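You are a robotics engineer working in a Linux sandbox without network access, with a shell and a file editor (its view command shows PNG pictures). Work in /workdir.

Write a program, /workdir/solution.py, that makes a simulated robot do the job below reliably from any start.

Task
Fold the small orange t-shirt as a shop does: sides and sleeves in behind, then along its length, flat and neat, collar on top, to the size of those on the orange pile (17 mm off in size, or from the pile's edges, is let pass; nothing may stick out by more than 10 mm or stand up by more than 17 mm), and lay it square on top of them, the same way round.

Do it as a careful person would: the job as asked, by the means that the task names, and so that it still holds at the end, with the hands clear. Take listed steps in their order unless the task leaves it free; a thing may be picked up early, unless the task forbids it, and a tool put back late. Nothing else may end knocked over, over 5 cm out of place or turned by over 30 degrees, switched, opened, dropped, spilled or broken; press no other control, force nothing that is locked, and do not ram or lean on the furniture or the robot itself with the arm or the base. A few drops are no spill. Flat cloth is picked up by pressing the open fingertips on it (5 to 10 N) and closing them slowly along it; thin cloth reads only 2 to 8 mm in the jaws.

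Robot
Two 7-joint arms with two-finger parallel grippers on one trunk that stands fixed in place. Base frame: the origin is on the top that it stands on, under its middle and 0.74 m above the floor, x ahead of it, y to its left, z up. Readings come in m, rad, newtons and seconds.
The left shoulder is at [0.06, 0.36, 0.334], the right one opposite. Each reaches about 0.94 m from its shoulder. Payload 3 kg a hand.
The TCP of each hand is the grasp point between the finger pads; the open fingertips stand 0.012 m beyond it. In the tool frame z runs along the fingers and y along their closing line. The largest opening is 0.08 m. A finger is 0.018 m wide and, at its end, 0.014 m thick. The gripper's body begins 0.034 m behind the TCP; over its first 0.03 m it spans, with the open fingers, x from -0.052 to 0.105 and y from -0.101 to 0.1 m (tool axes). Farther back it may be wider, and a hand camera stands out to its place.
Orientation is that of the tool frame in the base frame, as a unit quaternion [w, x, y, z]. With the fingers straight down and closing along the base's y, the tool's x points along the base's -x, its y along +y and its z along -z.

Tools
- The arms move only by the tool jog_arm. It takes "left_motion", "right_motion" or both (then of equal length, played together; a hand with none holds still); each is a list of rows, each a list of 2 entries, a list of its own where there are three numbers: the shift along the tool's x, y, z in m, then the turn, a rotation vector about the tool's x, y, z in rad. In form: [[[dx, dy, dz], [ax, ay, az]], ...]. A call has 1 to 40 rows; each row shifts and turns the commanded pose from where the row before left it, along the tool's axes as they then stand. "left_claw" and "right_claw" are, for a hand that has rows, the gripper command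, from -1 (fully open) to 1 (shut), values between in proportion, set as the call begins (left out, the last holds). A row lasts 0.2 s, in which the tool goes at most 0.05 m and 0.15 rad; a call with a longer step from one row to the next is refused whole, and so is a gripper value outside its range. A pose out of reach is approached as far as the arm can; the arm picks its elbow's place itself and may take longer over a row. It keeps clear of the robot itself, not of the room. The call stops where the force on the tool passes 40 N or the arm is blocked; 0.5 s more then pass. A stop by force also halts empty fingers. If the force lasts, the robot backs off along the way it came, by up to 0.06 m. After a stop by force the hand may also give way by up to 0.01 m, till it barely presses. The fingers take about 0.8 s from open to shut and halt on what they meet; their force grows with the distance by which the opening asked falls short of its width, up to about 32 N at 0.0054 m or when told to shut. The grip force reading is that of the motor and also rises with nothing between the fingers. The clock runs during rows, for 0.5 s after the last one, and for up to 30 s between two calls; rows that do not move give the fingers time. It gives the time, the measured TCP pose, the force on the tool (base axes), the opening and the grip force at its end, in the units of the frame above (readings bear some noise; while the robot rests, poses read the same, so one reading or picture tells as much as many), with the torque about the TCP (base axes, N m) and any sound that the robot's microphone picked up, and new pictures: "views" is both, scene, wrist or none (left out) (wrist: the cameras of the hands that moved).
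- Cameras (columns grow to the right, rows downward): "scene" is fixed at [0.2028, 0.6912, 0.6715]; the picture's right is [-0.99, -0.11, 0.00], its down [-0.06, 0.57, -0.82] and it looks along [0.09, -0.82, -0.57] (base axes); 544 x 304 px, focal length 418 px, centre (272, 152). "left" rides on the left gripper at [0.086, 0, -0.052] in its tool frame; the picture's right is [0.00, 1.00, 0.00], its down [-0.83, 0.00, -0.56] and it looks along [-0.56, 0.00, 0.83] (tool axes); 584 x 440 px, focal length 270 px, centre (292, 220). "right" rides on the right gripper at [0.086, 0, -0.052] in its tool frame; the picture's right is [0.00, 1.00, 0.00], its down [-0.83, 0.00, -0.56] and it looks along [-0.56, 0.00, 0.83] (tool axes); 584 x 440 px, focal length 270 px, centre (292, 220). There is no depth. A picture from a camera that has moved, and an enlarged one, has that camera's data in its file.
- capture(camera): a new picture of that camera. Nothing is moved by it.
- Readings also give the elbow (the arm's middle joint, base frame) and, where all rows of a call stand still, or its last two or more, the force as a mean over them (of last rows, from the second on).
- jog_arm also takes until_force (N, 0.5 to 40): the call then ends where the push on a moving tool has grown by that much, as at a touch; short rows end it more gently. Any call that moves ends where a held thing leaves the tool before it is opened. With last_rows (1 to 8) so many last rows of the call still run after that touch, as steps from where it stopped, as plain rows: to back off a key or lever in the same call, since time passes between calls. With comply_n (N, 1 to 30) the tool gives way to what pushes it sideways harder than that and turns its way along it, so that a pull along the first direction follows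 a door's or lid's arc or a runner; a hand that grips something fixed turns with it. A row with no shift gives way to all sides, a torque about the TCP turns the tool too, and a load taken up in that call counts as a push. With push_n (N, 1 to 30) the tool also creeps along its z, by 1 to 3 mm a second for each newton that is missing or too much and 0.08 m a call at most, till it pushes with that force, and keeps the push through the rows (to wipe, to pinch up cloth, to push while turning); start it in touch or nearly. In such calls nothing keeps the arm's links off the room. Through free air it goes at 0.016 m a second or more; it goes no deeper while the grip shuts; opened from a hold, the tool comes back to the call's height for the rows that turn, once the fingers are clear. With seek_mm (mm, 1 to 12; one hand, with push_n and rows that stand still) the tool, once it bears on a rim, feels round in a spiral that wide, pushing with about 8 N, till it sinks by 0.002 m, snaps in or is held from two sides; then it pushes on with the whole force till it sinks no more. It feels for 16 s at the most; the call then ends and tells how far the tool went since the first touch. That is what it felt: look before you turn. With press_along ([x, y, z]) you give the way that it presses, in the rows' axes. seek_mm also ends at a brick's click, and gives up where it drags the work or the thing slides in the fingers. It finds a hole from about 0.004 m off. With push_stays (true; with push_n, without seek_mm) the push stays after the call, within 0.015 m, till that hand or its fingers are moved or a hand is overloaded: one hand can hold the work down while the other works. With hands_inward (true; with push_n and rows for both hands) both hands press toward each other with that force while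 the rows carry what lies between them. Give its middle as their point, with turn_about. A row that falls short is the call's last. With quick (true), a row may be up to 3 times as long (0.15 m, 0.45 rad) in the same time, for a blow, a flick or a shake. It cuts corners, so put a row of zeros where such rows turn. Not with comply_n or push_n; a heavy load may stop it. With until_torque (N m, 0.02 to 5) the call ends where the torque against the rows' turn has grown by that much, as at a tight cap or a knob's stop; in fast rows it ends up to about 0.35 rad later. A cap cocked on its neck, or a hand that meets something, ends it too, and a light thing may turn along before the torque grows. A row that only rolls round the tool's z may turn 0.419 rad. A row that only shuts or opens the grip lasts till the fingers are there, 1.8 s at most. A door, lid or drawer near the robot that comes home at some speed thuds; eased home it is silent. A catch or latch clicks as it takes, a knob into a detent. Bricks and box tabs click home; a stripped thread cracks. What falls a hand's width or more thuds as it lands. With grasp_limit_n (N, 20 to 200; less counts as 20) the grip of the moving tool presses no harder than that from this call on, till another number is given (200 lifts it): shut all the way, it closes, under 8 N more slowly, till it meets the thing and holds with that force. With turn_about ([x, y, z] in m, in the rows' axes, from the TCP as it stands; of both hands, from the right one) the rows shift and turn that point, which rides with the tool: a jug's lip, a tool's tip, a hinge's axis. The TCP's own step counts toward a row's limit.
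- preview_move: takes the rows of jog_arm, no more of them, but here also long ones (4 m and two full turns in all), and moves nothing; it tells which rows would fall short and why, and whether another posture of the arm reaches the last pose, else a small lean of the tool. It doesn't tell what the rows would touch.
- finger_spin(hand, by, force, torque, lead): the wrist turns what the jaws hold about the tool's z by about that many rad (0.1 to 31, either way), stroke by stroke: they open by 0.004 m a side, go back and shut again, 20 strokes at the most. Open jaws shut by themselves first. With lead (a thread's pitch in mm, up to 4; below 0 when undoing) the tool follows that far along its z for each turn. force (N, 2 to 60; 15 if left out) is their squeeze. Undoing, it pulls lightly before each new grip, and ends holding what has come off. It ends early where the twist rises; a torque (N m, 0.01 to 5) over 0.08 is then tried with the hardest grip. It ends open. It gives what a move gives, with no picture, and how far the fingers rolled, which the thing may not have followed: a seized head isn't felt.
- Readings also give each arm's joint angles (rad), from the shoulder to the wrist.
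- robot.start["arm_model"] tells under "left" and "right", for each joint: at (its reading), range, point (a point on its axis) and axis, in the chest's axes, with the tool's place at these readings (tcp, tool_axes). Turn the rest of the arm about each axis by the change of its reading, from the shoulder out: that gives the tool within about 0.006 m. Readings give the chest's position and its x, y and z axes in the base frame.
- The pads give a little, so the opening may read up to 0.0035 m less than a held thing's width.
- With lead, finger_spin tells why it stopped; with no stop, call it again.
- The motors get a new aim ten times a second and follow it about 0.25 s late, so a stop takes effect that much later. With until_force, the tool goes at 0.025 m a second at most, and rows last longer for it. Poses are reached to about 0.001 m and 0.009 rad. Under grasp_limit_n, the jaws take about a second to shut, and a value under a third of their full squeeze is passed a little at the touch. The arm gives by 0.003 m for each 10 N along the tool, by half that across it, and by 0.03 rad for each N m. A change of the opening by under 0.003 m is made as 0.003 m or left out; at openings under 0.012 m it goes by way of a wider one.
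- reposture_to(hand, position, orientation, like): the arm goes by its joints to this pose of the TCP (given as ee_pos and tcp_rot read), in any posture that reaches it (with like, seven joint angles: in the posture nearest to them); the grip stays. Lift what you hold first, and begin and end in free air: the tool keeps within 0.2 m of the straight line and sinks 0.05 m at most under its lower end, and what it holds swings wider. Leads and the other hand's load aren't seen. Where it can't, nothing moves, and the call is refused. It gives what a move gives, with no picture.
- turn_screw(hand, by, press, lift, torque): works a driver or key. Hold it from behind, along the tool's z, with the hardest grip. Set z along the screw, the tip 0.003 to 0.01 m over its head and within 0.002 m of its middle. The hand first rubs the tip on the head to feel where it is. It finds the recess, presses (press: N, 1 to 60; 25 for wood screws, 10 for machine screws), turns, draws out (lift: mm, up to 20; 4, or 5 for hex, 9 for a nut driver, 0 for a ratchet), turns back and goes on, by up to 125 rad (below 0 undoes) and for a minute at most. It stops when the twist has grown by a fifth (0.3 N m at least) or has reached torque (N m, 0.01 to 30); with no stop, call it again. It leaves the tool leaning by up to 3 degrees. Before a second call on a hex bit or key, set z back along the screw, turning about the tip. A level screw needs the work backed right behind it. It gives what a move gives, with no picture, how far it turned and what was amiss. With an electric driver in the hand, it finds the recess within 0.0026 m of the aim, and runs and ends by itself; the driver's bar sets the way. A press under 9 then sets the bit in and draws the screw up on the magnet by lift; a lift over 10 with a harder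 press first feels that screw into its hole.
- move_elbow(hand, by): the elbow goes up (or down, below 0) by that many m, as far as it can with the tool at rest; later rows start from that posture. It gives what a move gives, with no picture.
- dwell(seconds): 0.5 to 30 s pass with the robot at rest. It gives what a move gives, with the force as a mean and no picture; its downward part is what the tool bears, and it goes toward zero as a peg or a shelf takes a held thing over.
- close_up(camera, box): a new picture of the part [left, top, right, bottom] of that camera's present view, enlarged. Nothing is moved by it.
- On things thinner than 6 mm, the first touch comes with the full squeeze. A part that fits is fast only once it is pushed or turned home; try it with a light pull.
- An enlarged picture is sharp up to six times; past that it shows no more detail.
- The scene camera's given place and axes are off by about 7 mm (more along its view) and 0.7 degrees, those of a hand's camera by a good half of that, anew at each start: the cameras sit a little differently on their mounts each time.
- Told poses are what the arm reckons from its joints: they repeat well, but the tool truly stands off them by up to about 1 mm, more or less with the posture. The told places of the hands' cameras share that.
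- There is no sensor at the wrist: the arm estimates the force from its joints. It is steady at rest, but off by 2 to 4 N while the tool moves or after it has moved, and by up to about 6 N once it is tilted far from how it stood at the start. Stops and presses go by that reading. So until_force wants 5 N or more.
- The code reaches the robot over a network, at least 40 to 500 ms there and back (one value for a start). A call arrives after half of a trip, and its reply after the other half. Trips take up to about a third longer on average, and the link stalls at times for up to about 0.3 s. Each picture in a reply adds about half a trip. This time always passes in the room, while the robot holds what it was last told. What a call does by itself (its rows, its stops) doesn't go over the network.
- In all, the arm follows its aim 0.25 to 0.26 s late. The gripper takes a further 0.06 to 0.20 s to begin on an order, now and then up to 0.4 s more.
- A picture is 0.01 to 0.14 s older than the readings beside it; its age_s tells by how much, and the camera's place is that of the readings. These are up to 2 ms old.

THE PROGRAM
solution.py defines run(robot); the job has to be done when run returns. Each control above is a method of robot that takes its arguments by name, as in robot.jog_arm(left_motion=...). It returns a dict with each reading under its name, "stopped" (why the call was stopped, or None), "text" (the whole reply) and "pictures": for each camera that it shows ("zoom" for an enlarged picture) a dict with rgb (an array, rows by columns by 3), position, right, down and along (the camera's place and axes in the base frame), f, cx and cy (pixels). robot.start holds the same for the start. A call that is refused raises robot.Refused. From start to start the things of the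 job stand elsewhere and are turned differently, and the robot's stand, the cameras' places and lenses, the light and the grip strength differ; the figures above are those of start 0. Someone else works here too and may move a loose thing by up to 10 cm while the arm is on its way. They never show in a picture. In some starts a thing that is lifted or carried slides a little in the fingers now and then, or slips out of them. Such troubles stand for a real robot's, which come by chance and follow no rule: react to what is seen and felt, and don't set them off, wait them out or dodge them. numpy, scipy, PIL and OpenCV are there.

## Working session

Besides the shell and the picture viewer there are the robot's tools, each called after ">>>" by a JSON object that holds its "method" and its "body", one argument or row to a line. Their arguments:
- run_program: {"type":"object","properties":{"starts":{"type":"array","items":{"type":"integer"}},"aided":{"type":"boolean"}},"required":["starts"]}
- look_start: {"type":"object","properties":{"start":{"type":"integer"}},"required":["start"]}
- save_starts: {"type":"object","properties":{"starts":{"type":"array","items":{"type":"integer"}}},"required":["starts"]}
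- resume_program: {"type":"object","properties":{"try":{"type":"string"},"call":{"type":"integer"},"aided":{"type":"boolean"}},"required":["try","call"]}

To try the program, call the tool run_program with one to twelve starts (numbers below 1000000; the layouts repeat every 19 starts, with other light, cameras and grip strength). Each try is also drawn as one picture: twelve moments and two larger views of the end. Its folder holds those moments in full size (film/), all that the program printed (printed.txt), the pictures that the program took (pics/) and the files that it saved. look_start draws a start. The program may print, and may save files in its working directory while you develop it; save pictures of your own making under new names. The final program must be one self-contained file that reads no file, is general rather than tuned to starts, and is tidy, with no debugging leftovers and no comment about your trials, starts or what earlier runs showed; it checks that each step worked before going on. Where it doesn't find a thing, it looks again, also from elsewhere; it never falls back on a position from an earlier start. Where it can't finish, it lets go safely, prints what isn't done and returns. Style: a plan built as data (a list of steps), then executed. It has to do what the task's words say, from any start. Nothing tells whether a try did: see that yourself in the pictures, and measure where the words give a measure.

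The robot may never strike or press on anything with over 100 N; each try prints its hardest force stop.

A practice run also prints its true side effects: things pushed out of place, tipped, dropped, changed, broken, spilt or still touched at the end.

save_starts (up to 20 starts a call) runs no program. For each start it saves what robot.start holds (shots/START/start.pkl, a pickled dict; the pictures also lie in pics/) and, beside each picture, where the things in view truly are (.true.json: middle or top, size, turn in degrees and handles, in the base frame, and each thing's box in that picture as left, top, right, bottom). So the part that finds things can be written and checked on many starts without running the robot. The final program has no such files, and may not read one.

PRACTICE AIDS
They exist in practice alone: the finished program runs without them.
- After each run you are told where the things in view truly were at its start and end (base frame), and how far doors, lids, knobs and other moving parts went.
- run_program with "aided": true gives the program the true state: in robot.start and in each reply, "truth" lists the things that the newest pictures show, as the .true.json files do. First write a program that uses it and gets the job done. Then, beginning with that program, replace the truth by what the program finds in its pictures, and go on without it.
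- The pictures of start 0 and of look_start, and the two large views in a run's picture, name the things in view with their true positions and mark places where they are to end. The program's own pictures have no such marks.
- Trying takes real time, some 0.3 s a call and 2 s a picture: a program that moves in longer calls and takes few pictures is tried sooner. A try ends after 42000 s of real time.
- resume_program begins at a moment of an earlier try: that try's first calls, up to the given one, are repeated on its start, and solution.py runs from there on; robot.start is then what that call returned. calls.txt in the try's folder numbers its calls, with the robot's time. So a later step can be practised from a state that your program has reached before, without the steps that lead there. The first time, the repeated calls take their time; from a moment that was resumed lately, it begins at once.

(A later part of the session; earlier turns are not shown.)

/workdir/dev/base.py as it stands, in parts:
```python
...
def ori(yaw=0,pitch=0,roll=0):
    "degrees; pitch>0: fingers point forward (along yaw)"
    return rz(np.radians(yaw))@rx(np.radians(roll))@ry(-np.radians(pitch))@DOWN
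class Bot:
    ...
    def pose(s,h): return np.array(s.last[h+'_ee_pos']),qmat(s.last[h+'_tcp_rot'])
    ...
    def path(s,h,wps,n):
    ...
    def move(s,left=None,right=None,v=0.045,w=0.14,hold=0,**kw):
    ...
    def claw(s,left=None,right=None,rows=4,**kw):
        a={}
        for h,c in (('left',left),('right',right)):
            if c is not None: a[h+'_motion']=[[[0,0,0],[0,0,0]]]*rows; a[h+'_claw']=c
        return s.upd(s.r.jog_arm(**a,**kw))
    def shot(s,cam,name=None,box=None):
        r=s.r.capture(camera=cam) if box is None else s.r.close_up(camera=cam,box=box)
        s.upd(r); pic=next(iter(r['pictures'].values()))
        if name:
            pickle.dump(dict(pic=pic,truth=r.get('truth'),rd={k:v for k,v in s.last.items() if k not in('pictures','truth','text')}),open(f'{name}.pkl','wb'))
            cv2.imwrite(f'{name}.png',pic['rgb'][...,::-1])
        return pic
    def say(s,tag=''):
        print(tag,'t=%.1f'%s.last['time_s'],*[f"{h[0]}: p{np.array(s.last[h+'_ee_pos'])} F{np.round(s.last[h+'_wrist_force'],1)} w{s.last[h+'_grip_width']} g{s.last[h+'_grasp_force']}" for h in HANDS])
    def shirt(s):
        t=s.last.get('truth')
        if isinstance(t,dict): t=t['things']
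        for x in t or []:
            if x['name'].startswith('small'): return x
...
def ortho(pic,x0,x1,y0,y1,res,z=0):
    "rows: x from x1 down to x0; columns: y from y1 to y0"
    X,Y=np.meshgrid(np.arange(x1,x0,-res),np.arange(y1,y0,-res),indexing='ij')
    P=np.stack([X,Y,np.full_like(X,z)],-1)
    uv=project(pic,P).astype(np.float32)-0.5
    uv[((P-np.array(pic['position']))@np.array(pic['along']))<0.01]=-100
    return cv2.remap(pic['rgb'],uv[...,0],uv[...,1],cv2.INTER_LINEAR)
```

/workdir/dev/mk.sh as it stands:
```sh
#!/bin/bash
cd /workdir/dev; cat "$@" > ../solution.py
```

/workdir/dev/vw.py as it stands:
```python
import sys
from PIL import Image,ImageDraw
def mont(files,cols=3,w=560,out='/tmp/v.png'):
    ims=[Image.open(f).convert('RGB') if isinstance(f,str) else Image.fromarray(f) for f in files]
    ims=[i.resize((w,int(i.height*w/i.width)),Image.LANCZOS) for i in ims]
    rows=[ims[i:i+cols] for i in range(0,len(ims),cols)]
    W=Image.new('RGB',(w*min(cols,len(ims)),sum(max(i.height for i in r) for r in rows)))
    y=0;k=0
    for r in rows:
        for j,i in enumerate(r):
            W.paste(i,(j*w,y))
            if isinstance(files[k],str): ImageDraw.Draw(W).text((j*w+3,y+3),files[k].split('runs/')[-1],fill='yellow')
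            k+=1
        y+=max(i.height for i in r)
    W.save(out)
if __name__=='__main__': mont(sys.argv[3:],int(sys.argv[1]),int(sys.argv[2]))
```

>>> {"method": "run_program", "body": {
  "starts": [0,1,2,3,5,6,7,8,9,10,11,12],
  "aided": true
}}

```text
start 0: the program ran to its end; ended at 2 s after 2 calls; force stops 0; side effects: none; picture: runs/005_start0/film.png
truly, at the start (base frame, m): small orange t-shirt middle [0.178, 0.033, 0.022], its own corners (two of the hem, then the upper outer ends) [[0.227, 0.007, 0.003], [0.171, 0.033, 0.002], [0.208, 0.097, 0.001], [0.114, -0.072, 0.002]], the middle of its top edge [0.122, 0.048, 0.002], 22% lying open; folded orange t-shirt middle [0.448, 0.304, 0.037], turned 57.0 degrees; folded orange t-shirt middle [0.432, 0.303, 0.016], turned 54.0 degrees; shirt board middle [0.441, 0.303, 0.003], turned 55.0 degrees
truly, at the end (base frame, m): small orange t-shirt middle [0.178, 0.033, 0.022], its own corners (two of the hem, then the upper outer ends) [[0.227, 0.007, 0.003], [0.171, 0.033, 0.002], [0.208, 0.097, 0.001], [0.114, -0.072, 0.002]], the middle of its top edge [0.122, 0.048, 0.002], 22% lying open
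1798800791.2482946 1798800793.8712904

start 1: the program ran to its end; ended at 4 s after 2 calls; force stops 0; side effects: none; picture: runs/005_start1/film.png
truly, at the start (base frame, m): small orange t-shirt middle [0.265, 0.038, 0.022], its own corners (two of the hem, then the upper outer ends) [[0.316, 0.015, 0.003], [0.258, 0.037, 0.002], [0.291, 0.103, 0.001], [0.207, -0.071, 0.002]], the middle of its top edge [0.209, 0.049, 0.002], 22% lying open; folded orange t-shirt middle [0.531, 0.274, 0.037], turned 51.0 degrees; folded orange t-shirt middle [0.517, 0.276, 0.016], turned 49.0 degrees; shirt board middle [0.524, 0.274, 0.003], turned 50.0 degrees
truly, at the end (base frame, m): small orange t-shirt middle [0.265, 0.038, 0.022], its own corners (two of the hem, then the upper outer ends) [[0.316, 0.015, 0.003], [0.258, 0.037, 0.002], [0.291, 0.103, 0.001], [0.207, -0.071, 0.002]], the middle of its top edge [0.209, 0.049, 0.002], 22% lying open
1798800809.3025975 1798800813.0738473

start 2: the program ran to its end; ended at 4 s after 2 calls; force stops 0; side effects: none; picture: runs/005_start2/film.png
truly, at the start (base frame, m): small orange t-shirt middle [0.333, 0.108, 0.022], its own corners (two of the hem, then the upper outer ends) [[0.388, 0.105, 0.003], [0.326, 0.104, 0.002], [0.332, 0.178, 0.001], [0.319, -0.015, 0.001]], the middle of its top edge [0.276, 0.097, 0.002], 22% lying open; folded orange t-shirt middle [0.67, 0.362, 0.037], turned 23.0 degrees; folded orange t-shirt middle [0.661, 0.365, 0.016], turned 20.0 degrees; shirt board middle [0.664, 0.365, 0.003], turned 22.0 degrees
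truly, at the end (base frame, m): small orange t-shirt middle [0.333, 0.108, 0.022], its own corners (two of the hem, then the upper outer ends) [[0.388, 0.105, 0.003], [0.326, 0.104, 0.002], [0.332, 0.178, 0.001], [0.319, -0.015, 0.001]], the middle of its top edge [0.276, 0.097, 0.002], 22% lying open
1798800792.4275312 1798800796.0706866

start 3: the program ran to its end; ended at 3 s after 2 calls; force stops 0; side effects: none; picture: runs/005_start3/film.png
truly, at the start (base frame, m): small orange t-shirt middle [0.41, 0.063, 0.022], its own corners (two of the hem, then the upper outer ends) [[0.465, 0.068, 0.003], [0.404, 0.059, 0.002], [0.401, 0.133, 0.001], [0.411, -0.06, 0.002]], the middle of its top edge [0.355, 0.046, 0.002], 21% lying open; folded orange t-shirt middle [0.593, 0.224, 0.037], turned 37.0 degrees; folded orange t-shirt middle [0.588, 0.234, 0.016], turned 35.0 degrees; shirt board middle [0.586, 0.225, 0.003], turned 36.0 degrees
truly, at the end (base frame, m): small orange t-shirt middle [0.41, 0.063, 0.022], its own corners (two of the hem, then the upper outer ends) [[0.465, 0.068, 0.003], [0.404, 0.059, 0.002], [0.401, 0.133, 0.001], [0.411, -0.06, 0.002]], the middle of its top edge [0.355, 0.046, 0.002], 21% lying open
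1798800808.8640366 1798800812.1263278

start 5: the program ran to its end; ended at 4 s after 2 calls; force stops 0; side effects: none; picture: runs/005_start5/film.png
truly, at the start (base frame, m): small orange t-shirt middle [0.418, 0.038, 0.022], its own corners (two of the hem, then the upper outer ends) [[0.462, 0.005, 0.003], [0.411, 0.039, 0.002], [0.456, 0.097, 0.001], [0.337, -0.055, 0.002]], the middle of its top edge [0.365, 0.062, 0.002], 22% lying open; folded orange t-shirt middle [0.731, 0.302, 0.037], turned 65.0 degrees; folded orange t-shirt middle [0.719, 0.302, 0.016], turned 63.0 degrees; shirt board middle [0.725, 0.3, 0.003], turned 64.0 degrees
truly, at the end (base frame, m): small orange t-shirt middle [0.418, 0.038, 0.022], its own corners (two of the hem, then the upper outer ends) [[0.462, 0.005, 0.003], [0.411, 0.039, 0.002], [0.456, 0.097, 0.001], [0.337, -0.055, 0.002]], the middle of its top edge [0.365, 0.062, 0.002], 22% lying open
1798800792.1672566 1798800796.332424

start 6: the program ran to its end; ended at 3 s after 2 calls; force stops 0; side effects: none; picture: runs/005_start6/film.png
truly, at the start (base frame, m): small orange t-shirt middle [0.281, 0.017, 0.022], its own corners (two of the hem, then the upper outer ends) [[0.336, 0.005, 0.003], [0.274, 0.015, 0.002], [0.292, 0.086, 0.001], [0.247, -0.101, 0.002]], the middle of its top edge [0.223, 0.017, 0.002], 22% lying open; folded orange t-shirt middle [0.564, 0.268, 0.037], turned 59.0 degrees; folded orange t-shirt middle [0.548, 0.266, 0.016], turned 56.0 degrees; shirt board middle [0.557, 0.267, 0.003], turned 57.0 degrees
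truly, at the end (base frame, m): small orange t-shirt middle [0.281, 0.017, 0.022], its own corners (two of the hem, then the upper outer ends) [[0.336, 0.005, 0.003], [0.274, 0.015, 0.002], [0.292, 0.086, 0.001], [0.247, -0.101, 0.002]], the middle of its top edge [0.223, 0.017, 0.002], 22% lying open
1798800792.341729 1798800795.3409843

start 7: the program ran to its end; ended at 4 s after 2 calls; force stops 0; side effects: none; picture: runs/005_start7/film.png
truly, at the start (base frame, m): small orange t-shirt middle [0.294, 0.146, 0.022], its own corners (two of the hem, then the upper outer ends) [[0.35, 0.141, 0.003], [0.288, 0.143, 0.002], [0.298, 0.216, 0.001], [0.274, 0.025, 0.002]], the middle of its top edge [0.237, 0.139, 0.002], 22% lying open; folded orange t-shirt middle [0.537, 0.405, 0.037], turned 27.0 degrees; folded orange t-shirt middle [0.529, 0.41, 0.016], turned 24.0 degrees; shirt board middle [0.53, 0.407, 0.003], turned 26.0 degrees
truly, at the end (base frame, m): small orange t-shirt middle [0.294, 0.146, 0.022], its own corners (two of the hem, then the upper outer ends) [[0.35, 0.141, 0.003], [0.288, 0.143, 0.002], [0.298, 0.216, 0.001], [0.274, 0.025, 0.002]], the middle of its top edge [0.237, 0.139, 0.002], 22% lying open
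1798800792.457342 1798800796.182781

start 8: the program ran to its end; ended at 3 s after 2 calls; force stops 0; side effects: none; picture: runs/005_start8/film.png
truly, at the start (base frame, m): small orange t-shirt middle [0.315, 0.054, 0.022], its own corners (two of the hem, then the upper outer ends) [[0.368, 0.036, 0.003], [0.308, 0.053, 0.002], [0.334, 0.122, 0.001], [0.269, -0.06, 0.002]], the middle of its top edge [0.258, 0.06, 0.002], 22% lying open; folded orange t-shirt middle [0.496, 0.227, 0.037], turned 55.0 degrees; folded orange t-shirt middle [0.48, 0.226, 0.016], turned 53.0 degrees; shirt board middle [0.489, 0.226, 0.003], turned 54.0 degrees
truly, at the end (base frame, m): small orange t-shirt middle [0.315, 0.054, 0.022], its own corners (two of the hem, then the upper outer ends) [[0.368, 0.036, 0.003], [0.308, 0.053, 0.002], [0.334, 0.122, 0.001], [0.269, -0.06, 0.002]], the middle of its top edge [0.258, 0.06, 0.002], 22% lying open
1798800809.5304217 1798800813.119815

start 9: the program ran to its end; ended at 3 s after 2 calls; force stops 0; side effects: none; picture: runs/005_start9/film.png
truly, at the start (base frame, m): small orange t-shirt middle [0.322, 0.066, 0.022], its own corners (two of the hem, then the upper outer ends) [[0.364, 0.03, 0.003], [0.315, 0.067, 0.002], [0.364, 0.122, 0.001], [0.236, -0.023, 0.002]], the middle of its top edge [0.27, 0.093, 0.002], 22% lying open; folded orange t-shirt middle [0.589, 0.31, 0.037], turned 74.0 degrees; folded orange t-shirt middle [0.582, 0.311, 0.016], turned 71.0 degrees; shirt board middle [0.583, 0.307, 0.003], turned 73.0 degrees
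truly, at the end (base frame, m): small orange t-shirt middle [0.322, 0.066, 0.022], its own corners (two of the hem, then the upper outer ends) [[0.364, 0.03, 0.003], [0.315, 0.067, 0.002], [0.364, 0.122, 0.001], [0.236, -0.023, 0.002]], the middle of its top edge [0.27, 0.093, 0.002], 22% lying open
1798800809.92855 1798800813.1885235

start 10: the program ran to its end; ended at 3 s after 2 calls; force stops 0; side effects: none; picture: runs/005_start10/film.png
truly, at the start (base frame, m): small orange t-shirt middle [0.467, 0.026, 0.022], its own corners (two of the hem, then the upper outer ends) [[0.522, 0.019, 0.003], [0.461, 0.023, 0.002], [0.472, 0.096, 0.001], [0.443, -0.095, 0.002]], the middle of its top edge [0.41, 0.021, 0.002], 22% lying open; folded orange t-shirt middle [0.593, 0.248, 0.037], turned 38.0 degrees; folded orange t-shirt middle [0.589, 0.258, 0.016], turned 35.0 degrees; shirt board middle [0.586, 0.249, 0.003], turned 36.0 degrees
truly, at the end (base frame, m): small orange t-shirt middle [0.467, 0.026, 0.022], its own corners (two of the hem, then the upper outer ends) [[0.522, 0.019, 0.003], [0.461, 0.023, 0.002], [0.472, 0.096, 0.001], [0.443, -0.095, 0.002]], the middle of its top edge [0.41, 0.021, 0.002], 22% lying open
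1798800808.559938 1798800811.8780096

start 11: the program ran to its end; ended at 3 s after 2 calls; force stops 0; side effects: none; picture: runs/005_start11/film.png
truly, at the start (base frame, m): small orange t-shirt middle [0.405, 0.122, 0.022], its own corners (two of the hem, then the upper outer ends) [[0.457, 0.103, 0.003], [0.398, 0.12, 0.002], [0.424, 0.189, 0.001], [0.356, 0.009, 0.002]], the middle of its top edge [0.347, 0.129, 0.002], 22% lying open; folded orange t-shirt middle [0.634, 0.386, 0.037], turned 60.0 degrees; folded orange t-shirt middle [0.618, 0.384, 0.016], turned 57.0 degrees; shirt board middle [0.627, 0.384, 0.003], turned 59.0 degrees
truly, at the end (base frame, m): small orange t-shirt middle [0.405, 0.122, 0.022], its own corners (two of the hem, then the upper outer ends) [[0.457, 0.103, 0.003], [0.398, 0.12, 0.002], [0.424, 0.189, 0.001], [0.356, 0.009, 0.002]], the middle of its top edge [0.347, 0.129, 0.002], 22% lying open
1798800810.178323 1798800813.1934657

start 12: the program ran to its end; ended at 4 s after 2 calls; force stops 0; side effects: none; picture: runs/005_start12/film.png
truly, at the start (base frame, m): small orange t-shirt middle [0.2, 0.043, 0.022], its own corners (two of the hem, then the upper outer ends) [[0.254, 0.033, 0.003], [0.193, 0.041, 0.002], [0.209, 0.113, 0.001], [0.168, -0.076, 0.002]], the middle of its top edge [0.142, 0.041, 0.002], 22% lying open; folded orange t-shirt middle [0.488, 0.31, 0.037], turned 55.0 degrees; folded orange t-shirt middle [0.471, 0.309, 0.016], turned 52.0 degrees; shirt board middle [0.481, 0.309, 0.003], turned 54.0 degrees
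truly, at the end (base frame, m): small orange t-shirt middle [0.2, 0.043, 0.022], its own corners (two of the hem, then the upper outer ends) [[0.254, 0.033, 0.003], [0.193, 0.041, 0.002], [0.209, 0.113, 0.001], [0.168, -0.076, 0.002]], the middle of its top edge [0.142, 0.041, 0.002], 22% lying open
1798800791.2461462 1798800795.3511822
```

```bash
cd /workdir/dev; cat > /tmp/o.py <<'E'
import sys,glob; sys.path.insert(0,'/workdir/dev')
from base import *
from vw import mont
ims=[]
for s in [0,1,2,3,5,6,7,8,9,10,11,12]:
    p=pickle.load(open(f'/workdir/runs/005_start{s}/a.pkl','rb'))['pic']
    res=0.003
    o=ortho(p,-0.1,0.85,-0.5,0.8,res).copy()
    for x in np.arange(0,0.85,0.2):
        r=int((0.85-x)/res); cv2.line(o,(0,r),(2000,r),(0,255,0),1); cv2.putText(o,'%.1f'%x,(0,r),0,0.4,(0,255,255))
    for y in np.arange(-0.4,0.8,0.2):
        r=int((0.8-y)/res); cv2.line(o,(r,0),(r,2000),(0,255,0),1); cv2.putText(o,'%.1f'%y,(r,15),0,0.4,(0,255,255))
    cv2.putText(o,str(s),(5,40),0,0.8,(255,255,0),2)
    ims.append(o)
mont(ims,4,433)
E
python3 /tmp/o.py
```

```text
(no output)
```

View /tmp/v.png

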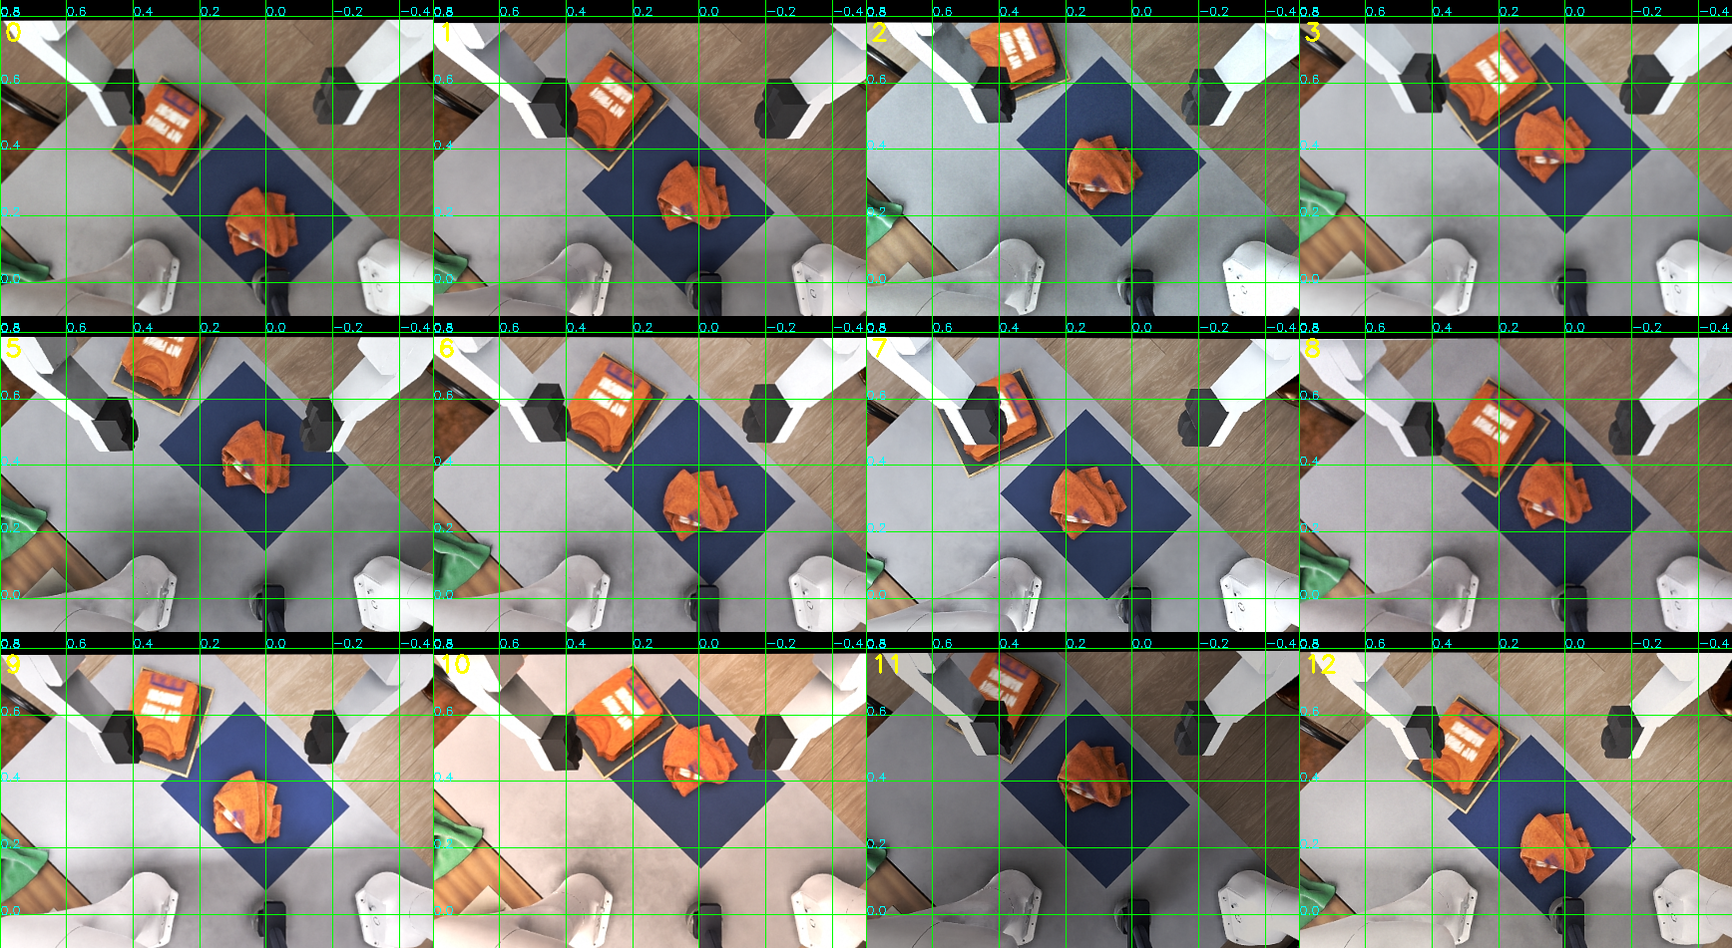

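```bash
cd /workdir/dev; cat > e4.py <<'E'
def J(b,tag): print(tag,'t=%.1f'%b.last['time_s'],np.round(b.last['left_joint angles'],2),np.round(b.last['right_joint angles'],2))
def run(robot):
    b=Bot(robot); t=time.time()
    H=np.array([0.38,0.0,0])
    def at(dy,z,dx=0): return H+[dx,dy,z]
    b.move(left=(at(0.3,0.3),ori(-90,56)),right=(at(0,0.3),ori(90,0))); J(b,'a')
    b.move(right=(at(0,0.7),ori(90,45))); J(b,'b')
    b.move(left=(at(0.1,0.22),ori(-90,100))); J(b,'c')
    b.move(left=(at(0.0,0.24),ori(-90,100))); J(b,'d')
    b.move(left=(at(0.15,0.5),ori(-90,45)),right=(at(-0.15,0.5),ori(90,45))); J(b,'e')
    b.move(left=(at(0.0,0.8),ori(-90,60)),right=(at(-0.3,0.4),ori(90,56))); J(b,'f')
    b.move(right=(at(-0.1,0.2),ori(90,100))); J(b,'g')
    b.move(right=(at(0,0.22),ori(90,100))); J(b,'h')
    b.move(right=(at(0,0.25),ori(90,130))); J(b,'h2')
    b.move(left=(at(0.28,0.5),ori(-90,45)),right=(at(-0.28,0.5),ori(90,45))); J(b,'i')
    b.move(left=(at(0.28,0.15,-0.15),ori(-90,45)),right=(at(-0.28,0.15,-0.15),ori(90,45))); J(b,'j')
E
./mk.sh base.py e4.py
```

```text
(no output)
```

>>> {"method": "run_program", "body": {
  "starts": [7],
  "aided": true
}}

```text
start 7: the program ran to its end; ended at 27 s after 11 calls; force stops 0; side effects: none; picture: runs/006_start7/film.png
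truly, at the start (base frame, m): small orange t-shirt middle [0.294, 0.146, 0.022], its own corners (two of the hem, then the upper outer ends) [[0.35, 0.141, 0.003], [0.288, 0.143, 0.002], [0.298, 0.216, 0.001], [0.274, 0.025, 0.002]], the middle of its top edge [0.237, 0.139, 0.002], 22% lying open; folded orange t-shirt middle [0.537, 0.405, 0.037], turned 27.0 degrees; folded orange t-shirt middle [0.529, 0.41, 0.016], turned 24.0 degrees; shirt board middle [0.53, 0.407, 0.003], turned 26.0 degrees
truly, at the end (base frame, m): small orange t-shirt middle [0.294, 0.146, 0.022], its own corners (two of the hem, then the upper outer ends) [[0.35, 0.141, 0.003], [0.288, 0.143, 0.002], [0.298, 0.216, 0.001], [0.274, 0.025, 0.002]], the middle of its top edge [0.237, 0.139, 0.002], 22% lying open; folded orange t-shirt middle [0.537, 0.405, 0.037], turned 27.0 degrees; folded orange t-shirt middle [0.529, 0.41, 0.016], turned 24.0 degrees; shirt board middle [0.53, 0.407, 0.003], turned 26.0 degrees
a t=3.4 [ 0.44 -0.68 -0.71  2.82  0.62  1.1  -2.05] [ 0.7  -0.16  0.14  2.34  0.02  0.95 -0.75]
b t=6.0 [ 0.44 -0.68 -0.71  2.82  0.62  1.1  -2.05] [ 0.8  -0.44 -0.12  1.81  0.56  1.26 -0.92]
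c t=8.2 [ 1.15  0.36 -0.98  2.74  1.88  1.98 -2.88] [ 0.8  -0.44 -0.12  1.82  0.56  1.25 -0.92]
d t=9.8 [ 1.28  0.26 -0.81  2.68  2.14  1.76 -2.8 ] [ 0.8  -0.44 -0.12  1.82  0.56  1.25 -0.92]
e t=12.1 [ 0.66 -0.79 -0.28  2.51  0.56  1.11 -1.32] [ 0.69 -0.8  -0.3   2.52  0.55  1.09 -1.31]
f t=14.6 [ 0.83 -0.4  -0.17  1.63  0.74  1.23 -0.92] [ 0.55 -0.92 -0.72  2.71  0.46  1.19 -1.7 ]
g t=16.9 [ 0.83 -0.4  -0.17  1.64  0.75  1.23 -0.92] [ 1.84 -1.14 -1.88  2.72  1.18  0.72 -2.89]
h t=18.4 [ 0.83 -0.4  -0.17  1.64  0.75  1.23 -0.92] [ 2.13 -1.32 -1.78  2.6   1.51  0.5  -3.13]
h2 t=20.2 [ 0.83 -0.4  -0.17  1.64  0.75  1.23 -0.92] [ 2.19 -1.49 -1.99  2.5   1.29  1.01 -3.16]
i t=23.5 [ 0.55 -0.9  -0.5   2.48  0.4   1.35 -1.45] [ 0.6  -0.92 -0.53  2.48  0.35  1.33 -1.4 ]
  off left [ 0.0542 -0.0004  0.1261] 0.005 time_s: 26.7 | left_ee_pos: [0.2842, 0.2796, 0.2761] | left_tcp_rot: [0.27, 0.655, 0.652, -0.27] | left_wrist_force: [-1.3, 0.4, 0.9] | left_torque: [0.19, -0.13, 0.15] | left_grip_width: 0.08 | left_grasp_force:
  off right [0.0543 0.     0.1262] 0.006 time_s: 26.7 | left_ee_pos: [0.2842, 0.2796, 0.2761] | left_tcp_rot: [0.27, 0.655, 0.652, -0.27] | left_wrist_force: [-1.3, 0.4, 0.9] | left_torque: [0.19, -0.13, 0.15] | left_grip_width: 0.08 | left_grasp_force:
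j t=26.7 [-0.9  -1.18  0.6   3.03  1.1   1.86 -2.41] [-0.9  -1.18  0.6   3.04  1.1   1.86 -2.41]
```

```bash
cd /workdir/dev; cat > e5.py <<'E'
H=np.array([0.38,0.0,0])
def at(dy,z,dx=0): return H+[dx,dy,z]
SG={'left':1,'right':-1}; OT={'left':'right','right':'left'}
def corners(b):
    s=b.shirt(); return np.array(s['own_corners']+[s['neck']])
def mv(b,d,**k): return b.move(**d,**k)
def run(robot):
    b=Bot(robot); t=time.time()
    c=np.array(b.shirt()['centre']); k=int(round(c[0]*1000))
    var={333:0,418:1,294:2,322:3,405:4,325:5}[k]
    off=[(0,0),(0.04,0.03),(-0.04,0.0),(0.0,-0.06),(0.03,-0.04),(0.0,0.05)][var]
    g=c+[off[0],off[1],0]
    b.move(left=(at(0.35,0.35),ori(-90,56)),right=([g[0],g[1],0.1],ori(90,0)))
    b.move(right=([g[0],g[1],[0.04,0.025,0.035,0.02,0.025,0.03][var]],None),v=0.03); b.say('down')
    b.claw(right=1,rows=1); b.say('shut')
    b.move(right=[([g[0],g[1],0.3],None),(at(0,0.68),ori(90,45))]); b.say('up')
    hold='right'
    for it in range(2):
        tk=OT[hold]; sg=SG[tk]
        b.shot(tk,f'h{it}a'); C=corners(b); print(C)
        i=np.argmin(C[:4,2]); 
        p=b.cmd[hold][0]+[0,0,0.22-C[i,2]]
        mv(b,{hold:(p,None),tk:(at(sg*0.25,0.25),ori(-90*sg,80))},hold=2); b.say('raised')
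        b.shot(tk,f'h{it}b'); C=corners(b); print(C); tip=C[i]
        mv(b,{tk:[(tip+[0,sg*0.07,0.0],ori(-90*sg,100)),(tip+[0,0,0.018],None)]},v=[0.045,0.02])
        b.shot(tk,f'h{it}c'); print(corners(b)[i])
        b.claw(**{tk:1},rows=1); b.say('taken')
        b.shot(tk,f'h{it}d'); print(corners(b)[i])
        if it==0:
            mv(b,{'left':(at(0.1,0.55),ori(-90,45)),'right':(at(-0.1,0.55),ori(90,45))})
            b.shot('scene','sw')
            b.claw(**{hold:-1},rows=1)
            mv(b,{tk:(at(0,0.75),ori(-90*sg,50)),hold:(at(-sg*0.33,0.4),ori(90*sg,56))},hold=2); b.say('swapped')
            hold=tk
    L=np.linalg.norm(b.pose('left')[0]-b.pose('right')[0]); print('L',L)
    mv(b,{'left':(at(L/2,0.45),ori(-90,45)),'right':(at(-L/2,0.45),ori(90,45))},hold=2); b.say('stretched')
    b.shot('scene','st'); print(corners(b)); b.shot('left','stl')
    print(time.time()-t)
E
./mk.sh base.py e5.py
```

```text
(no output)
```

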